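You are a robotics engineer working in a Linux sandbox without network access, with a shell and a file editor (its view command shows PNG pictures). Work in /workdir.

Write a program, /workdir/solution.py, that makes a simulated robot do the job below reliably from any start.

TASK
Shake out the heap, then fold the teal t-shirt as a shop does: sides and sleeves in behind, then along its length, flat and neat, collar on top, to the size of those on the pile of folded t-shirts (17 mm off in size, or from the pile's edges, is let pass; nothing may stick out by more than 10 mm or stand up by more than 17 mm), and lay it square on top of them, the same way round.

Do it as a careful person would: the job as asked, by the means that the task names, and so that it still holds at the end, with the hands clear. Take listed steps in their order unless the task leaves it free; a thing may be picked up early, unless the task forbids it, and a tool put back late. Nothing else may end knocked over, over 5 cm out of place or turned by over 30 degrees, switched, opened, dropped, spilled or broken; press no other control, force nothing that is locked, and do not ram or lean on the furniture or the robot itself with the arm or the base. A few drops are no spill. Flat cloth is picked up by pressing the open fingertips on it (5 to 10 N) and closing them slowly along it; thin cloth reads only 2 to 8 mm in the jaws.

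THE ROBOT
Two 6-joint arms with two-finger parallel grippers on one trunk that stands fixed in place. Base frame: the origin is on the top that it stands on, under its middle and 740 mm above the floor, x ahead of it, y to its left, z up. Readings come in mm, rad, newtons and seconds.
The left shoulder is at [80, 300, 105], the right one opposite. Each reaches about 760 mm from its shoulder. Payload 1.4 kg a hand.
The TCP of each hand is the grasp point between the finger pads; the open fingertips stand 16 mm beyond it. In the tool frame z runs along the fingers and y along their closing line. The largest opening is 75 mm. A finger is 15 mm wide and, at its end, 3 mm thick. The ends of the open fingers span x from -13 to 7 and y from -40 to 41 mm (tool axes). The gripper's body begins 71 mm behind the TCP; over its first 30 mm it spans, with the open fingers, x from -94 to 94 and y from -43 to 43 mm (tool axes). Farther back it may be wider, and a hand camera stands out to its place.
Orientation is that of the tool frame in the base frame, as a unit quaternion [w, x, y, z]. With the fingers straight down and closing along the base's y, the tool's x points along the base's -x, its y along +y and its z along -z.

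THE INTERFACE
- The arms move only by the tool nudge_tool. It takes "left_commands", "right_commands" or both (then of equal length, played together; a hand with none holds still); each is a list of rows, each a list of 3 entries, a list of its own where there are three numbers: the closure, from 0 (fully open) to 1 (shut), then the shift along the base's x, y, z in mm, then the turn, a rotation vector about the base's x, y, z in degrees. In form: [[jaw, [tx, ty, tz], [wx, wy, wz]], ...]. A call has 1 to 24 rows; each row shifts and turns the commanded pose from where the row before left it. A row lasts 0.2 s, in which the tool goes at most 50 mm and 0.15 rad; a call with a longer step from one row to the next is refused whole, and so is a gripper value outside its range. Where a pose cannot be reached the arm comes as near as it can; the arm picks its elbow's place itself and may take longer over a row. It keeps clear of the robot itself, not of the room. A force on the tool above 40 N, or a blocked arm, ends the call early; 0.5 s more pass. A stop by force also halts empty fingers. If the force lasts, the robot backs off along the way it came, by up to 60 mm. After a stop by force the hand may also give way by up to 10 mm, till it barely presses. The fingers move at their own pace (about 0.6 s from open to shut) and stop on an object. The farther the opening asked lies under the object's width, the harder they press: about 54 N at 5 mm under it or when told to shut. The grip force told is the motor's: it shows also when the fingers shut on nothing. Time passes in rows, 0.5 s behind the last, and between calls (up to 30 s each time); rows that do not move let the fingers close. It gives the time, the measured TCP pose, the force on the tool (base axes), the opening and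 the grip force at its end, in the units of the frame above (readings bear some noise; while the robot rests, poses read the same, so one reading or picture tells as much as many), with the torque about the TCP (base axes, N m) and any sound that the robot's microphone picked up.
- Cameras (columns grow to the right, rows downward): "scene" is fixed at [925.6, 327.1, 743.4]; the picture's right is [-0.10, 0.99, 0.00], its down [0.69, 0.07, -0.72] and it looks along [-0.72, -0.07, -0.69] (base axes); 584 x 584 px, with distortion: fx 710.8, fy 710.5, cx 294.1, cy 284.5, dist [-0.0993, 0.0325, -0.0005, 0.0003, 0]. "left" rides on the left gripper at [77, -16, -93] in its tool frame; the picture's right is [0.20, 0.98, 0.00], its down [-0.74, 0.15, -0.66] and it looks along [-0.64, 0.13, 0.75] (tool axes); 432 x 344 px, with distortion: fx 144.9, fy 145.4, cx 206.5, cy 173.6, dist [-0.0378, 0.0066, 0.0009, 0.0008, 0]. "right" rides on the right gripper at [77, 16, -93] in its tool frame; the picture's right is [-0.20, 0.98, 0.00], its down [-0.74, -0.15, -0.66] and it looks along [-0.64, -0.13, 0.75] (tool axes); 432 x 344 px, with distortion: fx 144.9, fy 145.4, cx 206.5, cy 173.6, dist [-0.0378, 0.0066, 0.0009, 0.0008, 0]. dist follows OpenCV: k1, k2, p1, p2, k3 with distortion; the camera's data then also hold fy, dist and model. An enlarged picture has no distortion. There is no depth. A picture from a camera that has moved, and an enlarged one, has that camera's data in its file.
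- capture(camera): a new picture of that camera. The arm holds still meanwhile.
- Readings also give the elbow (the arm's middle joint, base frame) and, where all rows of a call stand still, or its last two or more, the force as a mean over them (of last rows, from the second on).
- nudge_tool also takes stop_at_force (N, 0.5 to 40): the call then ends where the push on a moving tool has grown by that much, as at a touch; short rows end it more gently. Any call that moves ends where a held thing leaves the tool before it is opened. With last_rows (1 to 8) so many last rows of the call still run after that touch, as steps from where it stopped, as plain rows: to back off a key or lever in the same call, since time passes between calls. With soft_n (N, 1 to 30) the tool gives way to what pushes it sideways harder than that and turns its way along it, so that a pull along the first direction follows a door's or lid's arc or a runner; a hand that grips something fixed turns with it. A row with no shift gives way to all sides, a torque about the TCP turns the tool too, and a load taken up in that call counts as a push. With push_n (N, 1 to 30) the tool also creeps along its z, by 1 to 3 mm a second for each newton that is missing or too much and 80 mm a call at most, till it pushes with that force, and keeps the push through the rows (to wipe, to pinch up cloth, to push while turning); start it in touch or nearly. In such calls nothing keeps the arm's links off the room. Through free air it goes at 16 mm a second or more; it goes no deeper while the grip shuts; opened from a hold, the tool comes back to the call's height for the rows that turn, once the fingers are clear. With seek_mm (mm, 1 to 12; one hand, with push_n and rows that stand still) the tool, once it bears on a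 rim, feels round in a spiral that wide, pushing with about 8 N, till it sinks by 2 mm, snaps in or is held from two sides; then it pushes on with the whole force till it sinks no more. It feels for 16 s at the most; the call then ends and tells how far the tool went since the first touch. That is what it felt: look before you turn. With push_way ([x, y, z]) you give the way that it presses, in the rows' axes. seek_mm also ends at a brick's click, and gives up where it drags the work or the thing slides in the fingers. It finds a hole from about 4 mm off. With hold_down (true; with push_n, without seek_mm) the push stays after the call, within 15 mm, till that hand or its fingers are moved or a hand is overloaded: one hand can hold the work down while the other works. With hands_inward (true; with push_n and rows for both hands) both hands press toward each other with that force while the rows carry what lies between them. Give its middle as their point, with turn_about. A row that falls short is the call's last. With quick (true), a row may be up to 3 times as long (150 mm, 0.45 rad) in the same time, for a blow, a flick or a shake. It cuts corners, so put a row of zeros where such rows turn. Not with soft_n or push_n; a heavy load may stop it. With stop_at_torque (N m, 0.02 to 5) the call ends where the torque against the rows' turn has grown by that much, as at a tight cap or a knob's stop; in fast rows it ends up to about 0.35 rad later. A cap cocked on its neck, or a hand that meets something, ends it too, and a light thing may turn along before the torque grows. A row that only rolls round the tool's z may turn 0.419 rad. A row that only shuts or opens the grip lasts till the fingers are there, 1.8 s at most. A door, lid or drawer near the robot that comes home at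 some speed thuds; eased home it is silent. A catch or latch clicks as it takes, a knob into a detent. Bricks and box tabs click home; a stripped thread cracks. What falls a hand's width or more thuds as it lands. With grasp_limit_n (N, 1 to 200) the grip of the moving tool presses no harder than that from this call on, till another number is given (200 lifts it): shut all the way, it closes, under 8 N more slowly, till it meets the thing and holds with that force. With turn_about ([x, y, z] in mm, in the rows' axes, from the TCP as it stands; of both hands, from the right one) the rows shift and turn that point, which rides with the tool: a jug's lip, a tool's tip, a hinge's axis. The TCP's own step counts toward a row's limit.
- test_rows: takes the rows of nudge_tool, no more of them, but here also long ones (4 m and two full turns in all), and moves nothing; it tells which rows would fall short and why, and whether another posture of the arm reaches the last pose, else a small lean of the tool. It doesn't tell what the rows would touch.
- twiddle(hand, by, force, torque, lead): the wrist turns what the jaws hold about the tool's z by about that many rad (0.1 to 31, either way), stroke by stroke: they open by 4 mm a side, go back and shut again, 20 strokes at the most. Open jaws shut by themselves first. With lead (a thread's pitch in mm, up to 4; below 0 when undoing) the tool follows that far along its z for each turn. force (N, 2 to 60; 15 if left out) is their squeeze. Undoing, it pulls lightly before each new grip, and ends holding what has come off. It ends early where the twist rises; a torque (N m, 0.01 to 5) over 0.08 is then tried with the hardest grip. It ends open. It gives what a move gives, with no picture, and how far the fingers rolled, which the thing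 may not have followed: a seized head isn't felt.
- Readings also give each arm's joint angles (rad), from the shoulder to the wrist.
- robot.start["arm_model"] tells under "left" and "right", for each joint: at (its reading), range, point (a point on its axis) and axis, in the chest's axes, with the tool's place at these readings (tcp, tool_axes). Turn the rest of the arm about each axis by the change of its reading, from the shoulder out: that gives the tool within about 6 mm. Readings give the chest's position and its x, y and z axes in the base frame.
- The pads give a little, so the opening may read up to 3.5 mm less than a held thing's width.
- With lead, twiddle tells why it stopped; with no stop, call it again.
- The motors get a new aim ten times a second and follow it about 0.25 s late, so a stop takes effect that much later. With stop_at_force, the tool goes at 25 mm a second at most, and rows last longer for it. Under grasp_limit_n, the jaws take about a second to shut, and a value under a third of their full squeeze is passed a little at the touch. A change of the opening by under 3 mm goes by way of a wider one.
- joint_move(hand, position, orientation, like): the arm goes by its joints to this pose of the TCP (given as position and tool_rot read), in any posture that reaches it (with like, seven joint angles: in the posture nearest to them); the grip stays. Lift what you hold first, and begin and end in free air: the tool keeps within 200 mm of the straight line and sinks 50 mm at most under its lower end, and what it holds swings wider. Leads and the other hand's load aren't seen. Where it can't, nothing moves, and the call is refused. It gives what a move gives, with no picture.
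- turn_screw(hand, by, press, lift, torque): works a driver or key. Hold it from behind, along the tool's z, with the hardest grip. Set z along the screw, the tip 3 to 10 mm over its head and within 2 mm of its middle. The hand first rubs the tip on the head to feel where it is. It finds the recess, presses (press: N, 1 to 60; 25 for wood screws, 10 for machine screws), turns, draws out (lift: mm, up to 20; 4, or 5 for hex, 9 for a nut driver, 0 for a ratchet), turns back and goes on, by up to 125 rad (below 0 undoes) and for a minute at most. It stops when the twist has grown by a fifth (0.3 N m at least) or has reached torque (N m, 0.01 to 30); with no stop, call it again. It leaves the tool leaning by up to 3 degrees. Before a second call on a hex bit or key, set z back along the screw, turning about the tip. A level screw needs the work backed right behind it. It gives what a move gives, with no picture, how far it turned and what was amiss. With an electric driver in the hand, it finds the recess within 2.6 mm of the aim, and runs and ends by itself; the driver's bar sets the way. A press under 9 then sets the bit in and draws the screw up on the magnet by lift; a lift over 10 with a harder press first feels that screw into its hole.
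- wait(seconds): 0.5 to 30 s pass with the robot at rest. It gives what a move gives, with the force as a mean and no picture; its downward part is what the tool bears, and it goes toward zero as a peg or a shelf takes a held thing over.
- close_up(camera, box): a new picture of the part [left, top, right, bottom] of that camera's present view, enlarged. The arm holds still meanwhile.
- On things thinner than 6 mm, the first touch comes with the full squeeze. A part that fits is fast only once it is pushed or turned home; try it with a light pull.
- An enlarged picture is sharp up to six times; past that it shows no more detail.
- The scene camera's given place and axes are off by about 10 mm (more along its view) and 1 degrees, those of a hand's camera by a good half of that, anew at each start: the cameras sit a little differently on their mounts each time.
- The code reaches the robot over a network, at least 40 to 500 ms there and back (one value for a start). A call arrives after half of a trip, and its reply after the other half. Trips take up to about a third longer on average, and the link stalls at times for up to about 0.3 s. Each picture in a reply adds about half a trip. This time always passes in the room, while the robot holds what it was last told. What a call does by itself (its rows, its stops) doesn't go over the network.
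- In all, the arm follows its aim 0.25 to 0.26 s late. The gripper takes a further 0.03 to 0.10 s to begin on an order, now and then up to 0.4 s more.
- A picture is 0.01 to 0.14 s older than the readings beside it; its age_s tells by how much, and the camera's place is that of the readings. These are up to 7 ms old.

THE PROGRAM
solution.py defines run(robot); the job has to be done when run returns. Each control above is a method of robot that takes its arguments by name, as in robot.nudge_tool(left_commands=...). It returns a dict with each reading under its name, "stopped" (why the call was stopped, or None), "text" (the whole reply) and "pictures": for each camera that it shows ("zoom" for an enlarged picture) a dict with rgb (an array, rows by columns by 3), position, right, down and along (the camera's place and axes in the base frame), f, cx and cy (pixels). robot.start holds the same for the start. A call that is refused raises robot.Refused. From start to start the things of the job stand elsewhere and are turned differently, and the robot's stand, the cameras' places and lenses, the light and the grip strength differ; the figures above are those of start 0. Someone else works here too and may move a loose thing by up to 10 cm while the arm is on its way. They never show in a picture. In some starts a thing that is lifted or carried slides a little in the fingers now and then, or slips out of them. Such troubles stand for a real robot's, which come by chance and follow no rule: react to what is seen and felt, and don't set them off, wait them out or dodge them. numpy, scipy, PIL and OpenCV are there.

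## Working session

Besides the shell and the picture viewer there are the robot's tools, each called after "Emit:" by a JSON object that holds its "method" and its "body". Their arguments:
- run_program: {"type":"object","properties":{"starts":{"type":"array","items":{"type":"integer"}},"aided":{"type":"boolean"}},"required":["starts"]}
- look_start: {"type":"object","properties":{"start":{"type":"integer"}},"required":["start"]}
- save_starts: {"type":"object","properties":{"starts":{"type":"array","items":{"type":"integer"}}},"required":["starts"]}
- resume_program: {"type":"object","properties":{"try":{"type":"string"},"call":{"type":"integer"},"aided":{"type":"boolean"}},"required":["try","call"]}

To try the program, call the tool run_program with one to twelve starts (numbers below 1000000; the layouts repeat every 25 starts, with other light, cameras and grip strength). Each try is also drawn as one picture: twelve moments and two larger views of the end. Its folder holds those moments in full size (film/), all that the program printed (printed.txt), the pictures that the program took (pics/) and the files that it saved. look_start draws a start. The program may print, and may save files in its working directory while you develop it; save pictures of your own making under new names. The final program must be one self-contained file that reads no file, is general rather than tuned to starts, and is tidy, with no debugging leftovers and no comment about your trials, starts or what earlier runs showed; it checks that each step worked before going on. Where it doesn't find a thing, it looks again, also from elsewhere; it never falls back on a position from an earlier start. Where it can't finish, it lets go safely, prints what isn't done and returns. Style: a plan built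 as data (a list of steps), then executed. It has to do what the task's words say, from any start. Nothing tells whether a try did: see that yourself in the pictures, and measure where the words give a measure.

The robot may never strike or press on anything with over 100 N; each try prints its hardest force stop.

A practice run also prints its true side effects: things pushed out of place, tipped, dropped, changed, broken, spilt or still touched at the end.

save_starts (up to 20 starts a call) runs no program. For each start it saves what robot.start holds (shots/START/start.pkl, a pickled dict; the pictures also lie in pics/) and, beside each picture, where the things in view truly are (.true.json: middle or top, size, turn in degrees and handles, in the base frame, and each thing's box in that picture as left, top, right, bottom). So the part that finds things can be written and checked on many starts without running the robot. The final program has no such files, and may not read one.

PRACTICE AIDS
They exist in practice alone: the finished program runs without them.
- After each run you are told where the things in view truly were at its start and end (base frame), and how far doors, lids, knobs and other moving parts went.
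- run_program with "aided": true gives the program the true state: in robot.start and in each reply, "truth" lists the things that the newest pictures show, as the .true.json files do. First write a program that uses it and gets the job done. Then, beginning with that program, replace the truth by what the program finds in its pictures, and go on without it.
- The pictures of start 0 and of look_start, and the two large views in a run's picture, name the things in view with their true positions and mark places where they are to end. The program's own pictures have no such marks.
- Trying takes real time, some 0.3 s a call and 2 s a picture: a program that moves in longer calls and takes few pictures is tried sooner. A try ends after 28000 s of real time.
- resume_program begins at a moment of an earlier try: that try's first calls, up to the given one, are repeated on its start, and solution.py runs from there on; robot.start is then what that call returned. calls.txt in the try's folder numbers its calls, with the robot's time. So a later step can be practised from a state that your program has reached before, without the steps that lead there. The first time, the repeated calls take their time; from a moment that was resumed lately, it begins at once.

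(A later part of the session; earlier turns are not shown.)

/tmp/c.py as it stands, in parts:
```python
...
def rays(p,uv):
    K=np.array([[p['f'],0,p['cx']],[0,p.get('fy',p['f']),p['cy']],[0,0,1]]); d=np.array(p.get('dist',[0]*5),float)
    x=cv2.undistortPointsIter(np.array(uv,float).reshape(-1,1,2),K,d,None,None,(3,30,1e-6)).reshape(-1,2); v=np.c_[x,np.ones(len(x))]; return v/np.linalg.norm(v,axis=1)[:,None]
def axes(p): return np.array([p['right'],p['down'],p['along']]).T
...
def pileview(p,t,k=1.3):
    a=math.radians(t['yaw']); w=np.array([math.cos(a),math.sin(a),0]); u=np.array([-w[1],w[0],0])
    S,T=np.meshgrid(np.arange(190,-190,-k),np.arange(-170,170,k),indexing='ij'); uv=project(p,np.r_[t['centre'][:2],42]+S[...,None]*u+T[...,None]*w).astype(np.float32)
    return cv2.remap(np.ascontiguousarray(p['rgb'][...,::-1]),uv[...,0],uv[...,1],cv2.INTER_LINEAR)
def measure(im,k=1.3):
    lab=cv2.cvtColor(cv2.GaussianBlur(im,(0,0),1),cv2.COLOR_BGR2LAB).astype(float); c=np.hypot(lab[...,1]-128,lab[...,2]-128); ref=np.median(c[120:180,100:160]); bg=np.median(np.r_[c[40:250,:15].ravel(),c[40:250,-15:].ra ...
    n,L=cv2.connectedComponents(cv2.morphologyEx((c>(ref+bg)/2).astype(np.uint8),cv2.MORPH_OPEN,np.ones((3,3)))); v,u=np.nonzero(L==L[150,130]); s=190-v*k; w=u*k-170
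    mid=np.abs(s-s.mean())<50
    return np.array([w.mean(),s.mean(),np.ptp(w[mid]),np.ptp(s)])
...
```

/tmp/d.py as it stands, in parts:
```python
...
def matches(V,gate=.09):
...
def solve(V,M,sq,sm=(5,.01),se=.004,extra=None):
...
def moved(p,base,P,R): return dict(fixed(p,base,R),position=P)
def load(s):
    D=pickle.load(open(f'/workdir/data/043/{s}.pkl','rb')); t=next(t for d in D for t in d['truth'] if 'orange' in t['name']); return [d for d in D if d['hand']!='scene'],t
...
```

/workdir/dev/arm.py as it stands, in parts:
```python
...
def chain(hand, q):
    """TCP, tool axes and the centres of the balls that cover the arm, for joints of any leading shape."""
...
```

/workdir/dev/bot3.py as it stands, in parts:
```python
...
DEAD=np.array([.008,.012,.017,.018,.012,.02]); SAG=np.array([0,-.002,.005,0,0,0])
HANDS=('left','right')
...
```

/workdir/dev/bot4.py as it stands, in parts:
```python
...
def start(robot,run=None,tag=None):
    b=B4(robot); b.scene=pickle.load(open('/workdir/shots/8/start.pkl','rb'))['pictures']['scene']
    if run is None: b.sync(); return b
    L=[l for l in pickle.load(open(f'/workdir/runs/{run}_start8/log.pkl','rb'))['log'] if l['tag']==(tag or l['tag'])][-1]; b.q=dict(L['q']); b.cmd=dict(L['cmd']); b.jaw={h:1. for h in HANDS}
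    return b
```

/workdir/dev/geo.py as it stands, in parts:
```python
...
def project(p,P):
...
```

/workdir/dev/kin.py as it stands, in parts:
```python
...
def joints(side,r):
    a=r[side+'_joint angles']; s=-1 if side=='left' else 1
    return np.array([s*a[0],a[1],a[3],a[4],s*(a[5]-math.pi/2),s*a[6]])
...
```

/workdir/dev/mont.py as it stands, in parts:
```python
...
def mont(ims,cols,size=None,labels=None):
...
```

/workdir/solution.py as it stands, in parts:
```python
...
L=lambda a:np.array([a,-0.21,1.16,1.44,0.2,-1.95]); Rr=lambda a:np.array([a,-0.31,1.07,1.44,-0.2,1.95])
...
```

View /workdir/dev/m1.png

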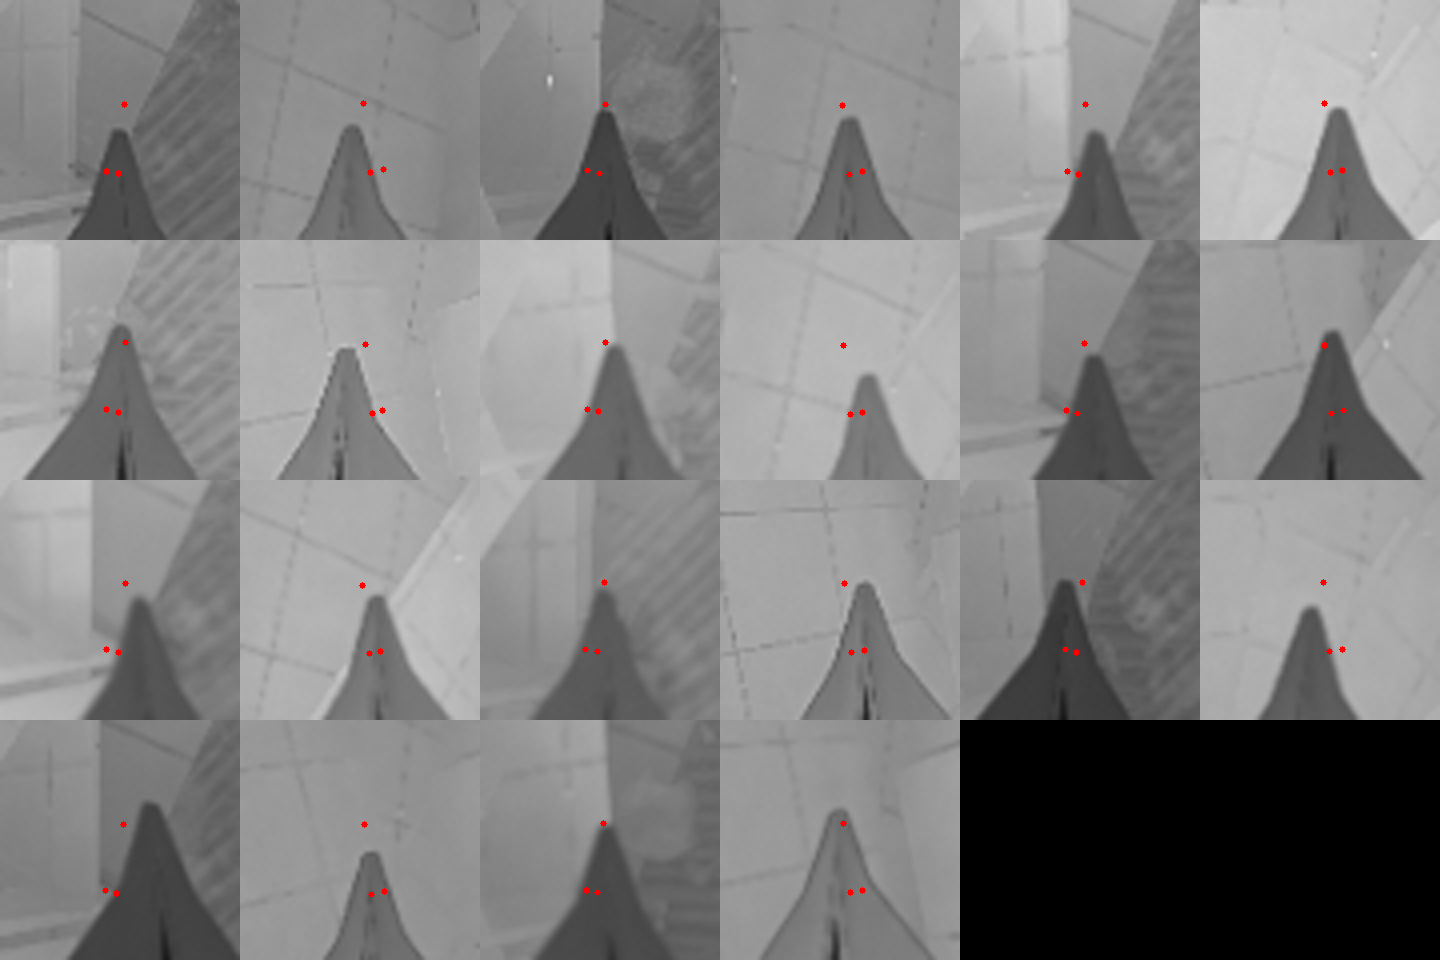

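```bash
cd /workdir; cat > /tmp/f.py <<'E'
import sys; sys.path.insert(0,'/tmp'); from d import *
MM=pickle.load(open('/tmp/mm.pkl','rb'))
def apex(pics,guess):
    g=np.max([p['rgb'].mean(2) for p in pics],0).astype(np.float32); v,u=np.mgrid[-8:17,-12:13]; T=np.clip(np.maximum(np.abs(u)-1.8-.33*v,-v)+.5,0,1).astype(np.float32)
    u0,v0=np.round(guess).astype(int); S=cv2.matchTemplate(g[v0-22:v0+31,u0-26:u0+27],T,cv2.TM_CCOEFF_NORMED); S=cv2.resize(S,None,fx=5,fy=5,interpolation=cv2.INTER_CUBIC); _,m,_,loc=cv2.minMaxLoc(S)
    return (np.array(loc)-2)/5+[u0-14,v0-14],m
def cal(V,M,use,sq=(.7,.7,.7,2,2,2),sm=(3.5,.01),se=.003,sa=1.):
    n=len(V); H=np.array([int(d['hand']=='right') for d in V]); q=np.array([joints(d['hand'],d['read']) for d in V]); P0=np.array([d['pic']['position'] for d in V]); C0=np.array([axes(d['pic']) for d in V])
    def fk(q):
        a,b=chain('left',q),chain('right',q); return np.where(H[:,None],b[0],a[0]),np.where(H[:,None,None],b[1],a[1])
    p0,R0=fk(q); mp=np.einsum('nji,nj->ni',R0,P0-p0); mR=R0.transpose(0,2,1)@C0
    M=[m for m in M if m[0] in use and m[1] in use]; AP=np.array([5.5,0,16]); tips=[]
    for h in(0,1):
        k=[i for i in use if H[i]==h and i<9]; guess=project(V[k[0]]['pic'],p0[k[0]]+R0[k[0]]@AP); uv,m=apex([V[i]['pic'] for i in k],guess); tips.append((k[0],rays(V[k[0]]['pic'],[uv])[0])); 
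        if m<.8: print('weak',m)
    I=np.concatenate([[m[0]]*len(m[2]) for m in M]); J=np.concatenate([[m[1]]*len(m[2]) for m in M]); A=np.concatenate([m[2] for m in M]); B=np.concatenate([m[3] for m in M])
    S=np.r_[np.tile(np.r_[np.radians(sq),[sm[0]]*3,[sm[1]]*3],2),[se]*(3*n)]
    def poses(x):
        x=x*S; g=x[:24].reshape(2,12)[H]; p,R=fk(q+g[:,:6]); return p+np.einsum('nij,nj->ni',R,mp+g[:,6:9]),R@mR@Rot.from_rotvec(g[:,9:]+x[24:].reshape(-1,3)).as_matrix()
    def data(x):
        P,C=poses(x); t=P[J]-P[I]; g=(x*S)[:24].reshape(2,12)
        f=[np.cross(mR[k]@Rot.from_rotvec(g[h,9:]).as_matrix()@r,AP-mp[k]-g[h,6:9])/sa for h,(k,r) in enumerate(tips)]
        return np.r_[epi(np.einsum('nij,nj->ni',C[I],A),np.einsum('nij,nj->ni',C[J],B),t/np.linalg.norm(t,axis=1)[:,None]),f[0],f[1]]
    x=np.zeros(len(S))
    for s in(.03,.01,.004,.002):
        for it in range(4):
            e=data(x); Jm=np.stack([(data(x+1e-3*v)-e)/1e-3 for v in np.eye(len(x))],1); w=s*s/(s*s+e*e)**2*W; w[-6:]=1
            x=x-np.linalg.solve(Jm.T@(Jm*w[:,None])+np.eye(len(x)),Jm.T@(w*e)+x)
    g=(x*S)[:24].reshape(2,12)[H]; p,R=fk(q+g[:,:6]); return x*S,poses(x),p+R@[0,0,16]-p0-R0@[0,0,16]
W=1
def pmask(p,t):
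    im=pileview(p,t,1.); lab=cv2.cvtColor(cv2.GaussianBlur(im,(0,0),1),cv2.COLOR_BGR2LAB).astype(float); c=np.hypot(lab[...,1]-128,lab[...,2]-128); ok=(c>8)&(lab[...,1]>132)
    th=cv2.threshold(c[ok].astype(np.uint8),0,1,cv2.THRESH_OTSU)[0]; return (c>th+2).astype(np.float32),cv2.erode(ok.astype(np.uint8),np.ones((5,5))),im
def shift(a,b,ok):
    best=min((np.abs(np.roll(a,(i,j),(0,1))-b)[ok>0].sum(),j,-i) for i in range(-24,25,1) for j in range(-24,25,1)); return np.array(best[1:])
if __name__=='__main__':
  data={s:load(s) for s in SS}
  for name,use,k in(('9',range(9),{}),('6',[0,3,4,5,6,7],{}),('6+hover',[0,3,4,5,6,7,10,13],{}),('6+hover wide',[0,3,4,5,6,7,10,13],dict(sq=(1.2,1.2,1.2,2,2,2)))):
    E=[]
    for s in SS:
        V,t=data[s]; x,(P,C),dt=cal(V,MM[s],list(use),**k)
        out=[measure(pileview(moved(V[i]['zoom'],V[i]['pic'],P[i],C[i]),t)) for i in(3,7)]
        a=pmask(moved(V[3]['zoom'],V[3]['pic'],P[3],C[3]),t)[0]; sh=[]
        for i in(16,13,10):
            b,ok,im=pmask(moved(V[i]['pic'],V[i]['pic'],P[i],C[i]),t); sh.append(shift(a[::2,::2],b[::2,::2],ok[::2,::2])*2)
        E.append(np.r_[out[0],out[1],sh[0],sh[1],sh[2]])
        if name=='6': print(s,*out,*sh,dt[[9,10,13,16]].round().tolist())
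    print(name,np.mean(E,0),'\n   sd',np.std(E,0))
E
time python /tmp/f.py
```

```text
9 [ -1.1  -3.3 174.1 213.    0.2   1.5 175.9 212.   -2.9  -0.9   2.4   7.1   8.5  18.4] 
   sd [6.5 4.4 1.  1.1 5.5 4.4 1.8 1.4 5.4 4.5 4.7 6.4 5.3 8.9]
0 [  5.5  -8.3 172.9 211.9] [  5.5  -3.9 174.2 211.9] [ 4 10] [ 6 16] [ 6 28] [[-3.0, 2.0, -3.0], [-0.0, 2.0, -2.0], [6.0, 11.0, -2.0], [8.0, 9.0, -3.0]]
1 [ -5.8  -2.7 174.2 211.9] [ -6.    2.7 175.5 211.9] [-8 -6] [2 4] [ 8 12] [[9.0, -5.0, 1.0], [4.0, -8.0, 1.0], [-3.0, -12.0, -1.0], [-9.0, -8.0, 0.0]]
weak 0.7432919144630432
3 [-10.8   0.9 175.5 213.2] [ -2.6   6.  176.8 210.6] [-6 -2] [ 0 10] [22 26] [[-1.0, 1.0, -1.0], [-1.0, 2.0, -1.0], [-0.0, -17.0, -3.0], [-6.0, -15.0, -0.0]]
4 [  2.4   6.5 174.2 213.2] [  4.9  10.7 178.1 211.9] [2 4] [ 8 12] [16 26] [[-20.0, 9.0, -0.0], [-10.0, 18.0, -0.0], [-12.0, 4.0, 2.0], [-8.0, 7.0, 2.0]]
6 [-12.3  -4.1 176.8 214.5] [-10.1   2.6 178.1 213.2] [-4 -2] [ 4 10] [ 8 10] [[17.0, -9.0, -8.0], [7.0, -14.0, -7.0], [2.0, -17.0, -3.0], [-6.0, -16.0, 0.0]]
7 [ -4.2  -3.7 174.2 214.5] [ -3.5  -1.1 176.8 214.5] [6 2] [4 6] [ 8 10] [[-3.0, -1.0, -3.0], [-2.0, 0.0, -2.0], [1.0, -8.0, 1.0], [0.0, -8.0, 1.0]]
10 [  1.1  -4.7 174.2 213.2] [  2.4  -1.2 175.5 211.9] [2 4] [4 8] [12 16] [[-1.0, 4.0, -3.0], [2.0, 4.0, -3.0], [0.0, 3.0, 3.0], [2.0, 2.0, 2.0]]
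12 [ -4.9  -0.8 171.6 211.9] [ -4.2   3.6 175.5 210.6] [-2 -4] [6 4] [6 6] [[6.0, -4.0, -5.0], [2.0, -7.0, -4.0], [-4.0, -5.0, 0.0], [-4.0, -5.0, 1.0]]
17 [  2.7  -2.8 175.5 214.5] [  1.8   4.1 174.2 213.2] [-16   2] [-12   2] [ 0 36] [[-9.0, 9.0, 1.0], [-3.0, 13.0, 1.0], [4.0, 2.0, -10.0], [5.0, 1.0, -8.0]]
20 [  9.6  -5.9 174.2 213.2] [  7.5  -2.7 176.8 211.9] [4 2] [ 6 20] [ 6 18] [[1.0, 6.0, -6.0], [4.0, 3.0, -6.0], [7.0, 13.0, 0.0], [11.0, 9.0, -1.0]]
21 [  2.7 -11.  174.2 213.2] [  4.7  -4.4 174.2 210.6] [-4  2] [ 2 10] [ 6 14] [[9.0, 1.0, -4.0], [6.0, -2.0, -3.0], [6.0, -0.0, -1.0], [6.0, -0.0, -1.0]]
6 [ -1.3  -3.3 174.3 213.2   0.    1.5 176.  212.   -2.    1.1   2.7   9.3   8.9  18.4] 
   sd [6.5 4.4 1.3 1.  5.4 4.4 1.4 1.2 6.2 4.2 5.1 5.1 5.6 8.9]
weak 0.7432919144630432
6+hover [  0.7  -3.2 174.4 213.3   1.4   1.  176.1 212.4  -4.7   1.8   0.2  10.9   6.   16.9] 
   sd [5.7 4.4 1.3 1.  4.7 4.1 1.3 1.5 2.7 3.6 1.8 5.1 3.  6.6]
weak 0.7432919144630432
6+hover wide [  0.6  -3.  174.4 213.1   1.4   1.2 176.1 212.7  -4.4   1.6   0.4  10.7   6.   16.7] 
   sd [6.5 4.3 1.1 1.5 5.7 3.8 1.3 1.5 2.7 2.7 1.7 4.2 3.5 6.2]
real	0m49.643s
user	1m19.543s
sys	0m0.568s
```

```bash
cd /workdir; cat > /tmp/k.py <<'E'
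import sys,glob; sys.path.insert(0,'/workdir/dev')
from bot3 import *
import cv2
S=[]
for f in sorted(glob.glob('runs/0[1-4]*/log.pkl')):
    try: L=pickle.load(open(f,'rb'))['log']
    except Exception: continue
    for a,l in zip(L,L[1:]):
        if 'q' not in l or 'cmd' not in l or l['stopped'] or l['tag'] in('down','close','again','open','jump') or '042' in f: continue
        for h in HANDS:
            q=joints(h,l); c=np.array(l['cmd'][h])
            if c.shape!=(6,) or np.abs(c-a['cmd'][h]).max()<1e-6: continue
            S.append(np.r_[c-q,c-l['q'][h]+SAG,q,q-joints(h,a)])
S=np.array(S); print(len(S)); ims=[]
for i in range(6):
    d=S[:,6+i]/DEAD[i]
    for sg in(-1,1):
        m=(d*sg>.9)&(np.abs(d)<1.1); print(i,sg,m.sum(),(np.percentile(S[m,i],[5,25,50,75,95])*1000).round(),end='   ')
    print()
E
python /tmp/k.py
```

```text
240
0 -1 79 [-16.  -7.  -5.  -1.   4.]   0 1 80 [-3.  2.  5. 11. 16.]   
1 -1 113 [-35. -21. -16.  -7.   3.]   1 1 113 [ 3. 12. 17. 30. 45.]   
2 -1 111 [-51. -27. -17.  -7.  19.]   2 1 113 [-27.   8.  16.  22.  37.]   
3 -1 122 [-51. -29. -21. -13.   4.]   3 1 88 [-2. 11. 22. 31. 45.]   
4 -1 70 [-24. -14. -10.  -7.  10.]   4 1 70 [-9.  3.  9. 13. 23.]   
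5 -1 94 [-33. -18. -13. -10.  -4.]   5 1 90 [ 4.  9. 15. 25. 49.]   
```

```bash
cd /workdir; cat > /tmp/g.py <<'E'
import sys; sys.path.insert(0,'/tmp'); from d import *
V,t=load(10); ims=[]
for i in(0,2,6,3,4,5):
    im=top(V[i]['pic'],-100,900,-500,750,2.2); ims.append(im)
cv2.imwrite('/workdir/dev/m1.png',mont(ims,3,None,[str(np.round(joints(V[i]['hand'],V[i]['read'])[0],2))+V[i]['hand'] for i in(0,2,6,3,4,5)]))
E
python /tmp/g.py
```

```text
(no output)
```

View /workdir/dev/m1.png

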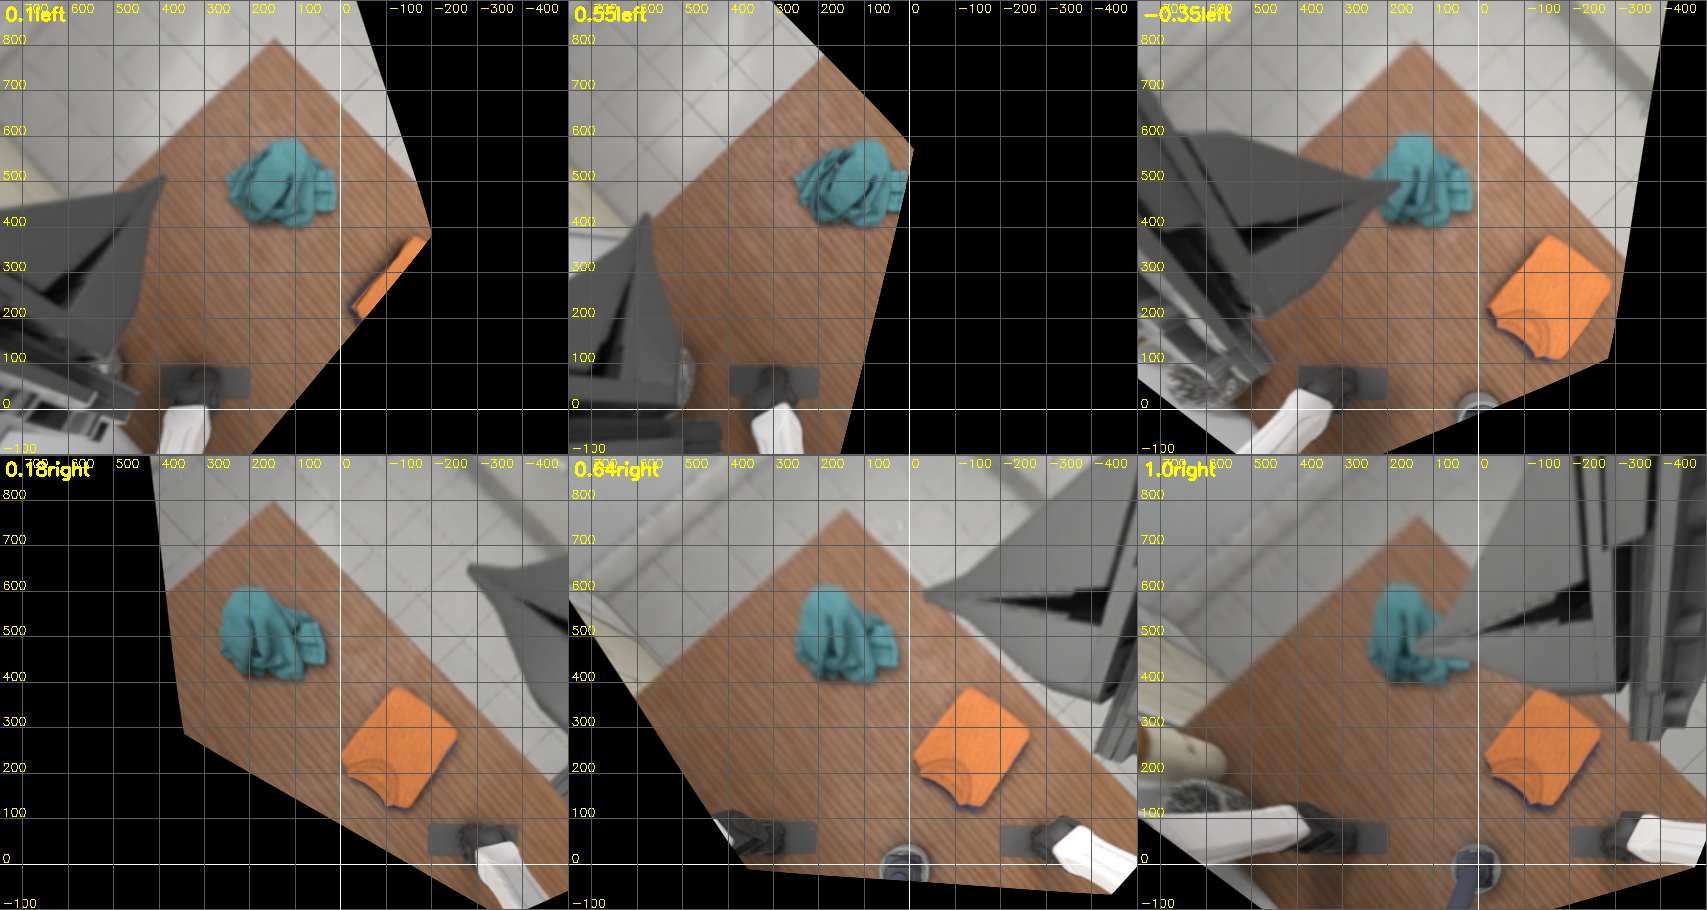

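```bash
cd /workdir; cat > /tmp/h.py <<'E'
import sys; sys.path.insert(0,'/tmp'); from f import *
import f
data={s:load(s) for s in SS}; M2={}
for s in SS:
    st=pickle.load(open(f'/workdir/shots/{s}/start.pkl','rb'))
    for h in HANDS: data[s][0].append(dict(hand=h,pic=st['pictures'][h],read=st,tag='start'))
    M2[s]=matches(data[s][0],.12)
print([(m[0],m[1],len(m[2])) for m in M2[0] if m[1]>=18]); print([(i,d['tag'],d['hand']) for i,d in enumerate(data[0][0])])
def ev(s,use,**k):
    V,t=data[s]; x,(P,C),dt=cal(V,M2[s],list(use),**k)
    def ground(i,pt):
        p=V[i]['pic']; r=C[i]@axes(p).T@(pt-p['position']); return P[i]+r*(-P[i][2]/r[2])-pt
    return np.r_[[dt[i]-ground(0,np.array([*fingers[s][i][:2],0])) for i in(9,10,11,13,14,16)]].ravel()
fingers={s:[np.array(d['read'][d['hand']+'_position']) for d in data[s][0]] for s in SS}
ref={s:ev(s,range(20)) for s in SS}
print('raw',np.sqrt(np.mean([r**2 for r in ref.values()],0)).reshape(-1,3).mean(0))
for name,use in(('6',[0,3,4,5,6,7]),('6+start',[0,3,4,5,6,7,18,19]),('8+start',[0,1,2,3,4,5,6,7,18,19]),('6+hover',[0,3,4,5,6,7,10,13]),('8+start+hover',[0,1,2,3,4,5,6,7,10,13,18,19])):
    E=np.array([ev(s,use)-ref[s] for s in SS]); print(name,np.sqrt((E**2).mean(0)).reshape(-1,3).T.tolist().__repr__()[:0],np.sqrt((E**2).mean(0)).reshape(-1,3).mean(0),np.abs(E).max().round(1))
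E
time python /tmp/h.py
```

```text
[(0, 18, 24), (0, 19, 21), (1, 18, 11), (1, 19, 22), (2, 18, 39), (2, 19, 25), (3, 18, 18), (3, 19, 14), (4, 18, 18), (4, 19, 12), (5, 18, 9), (5, 19, 12), (6, 18, 20), (6, 19, 17), (7, 19, 21), (8, 18, 25), (8, 19, 25), (9, 18, 86), (9, 19, 10), (10, 18, 17), (10, 19, 13), (11, 18, 9), (12, 18, 21), (12, 19, 31), (13, 18, 28), (13, 19, 19), (14, 18, 18), (14, 19, 12), (15, 18, 23), (15, 19, 23), (16, 18, 20), (16, 19, 19), (17, 18, 18), (17, 19, 25)]
[(0, 'L', 'left'), (1, 'R', 'right'), (2, 'L', 'left'), (3, 'R', 'right'), (4, 'R', 'right'), (5, 'R', 'right'), (6, 'L', 'left'), (7, 'L', 'left'), (8, 'L', 'left'), (9, 'hover', 'left'), (10, 'hover', 'left'), (11, 'hover', 'left'), (12, 'L', 'left'), (13, 'hover', 'right'), (14, 'hover', 'right'), (15, 'other', 'left'), (16, 'hover', 'right'), (17, 'R', 'right'), (18, 'start', 'left'), (19, 'start', 'right')]
raw [14.5 18.9  3.1]
weak 0.7432919144630432
6  [2.2 3.2 2.5] 11.9
weak 0.7432919144630432
6+start  [2.  3.3 2.1] 12.3
8+start  [1.9 3.1 1.7] 10.2
weak 0.7432919144630432
6+hover  [1.7 2.  1.3] 5.0
8+start+hover  [1.3 1.4 0.9] 4.2
real	1m18.899s
user	2m31.645s
sys	0m1.115s
```

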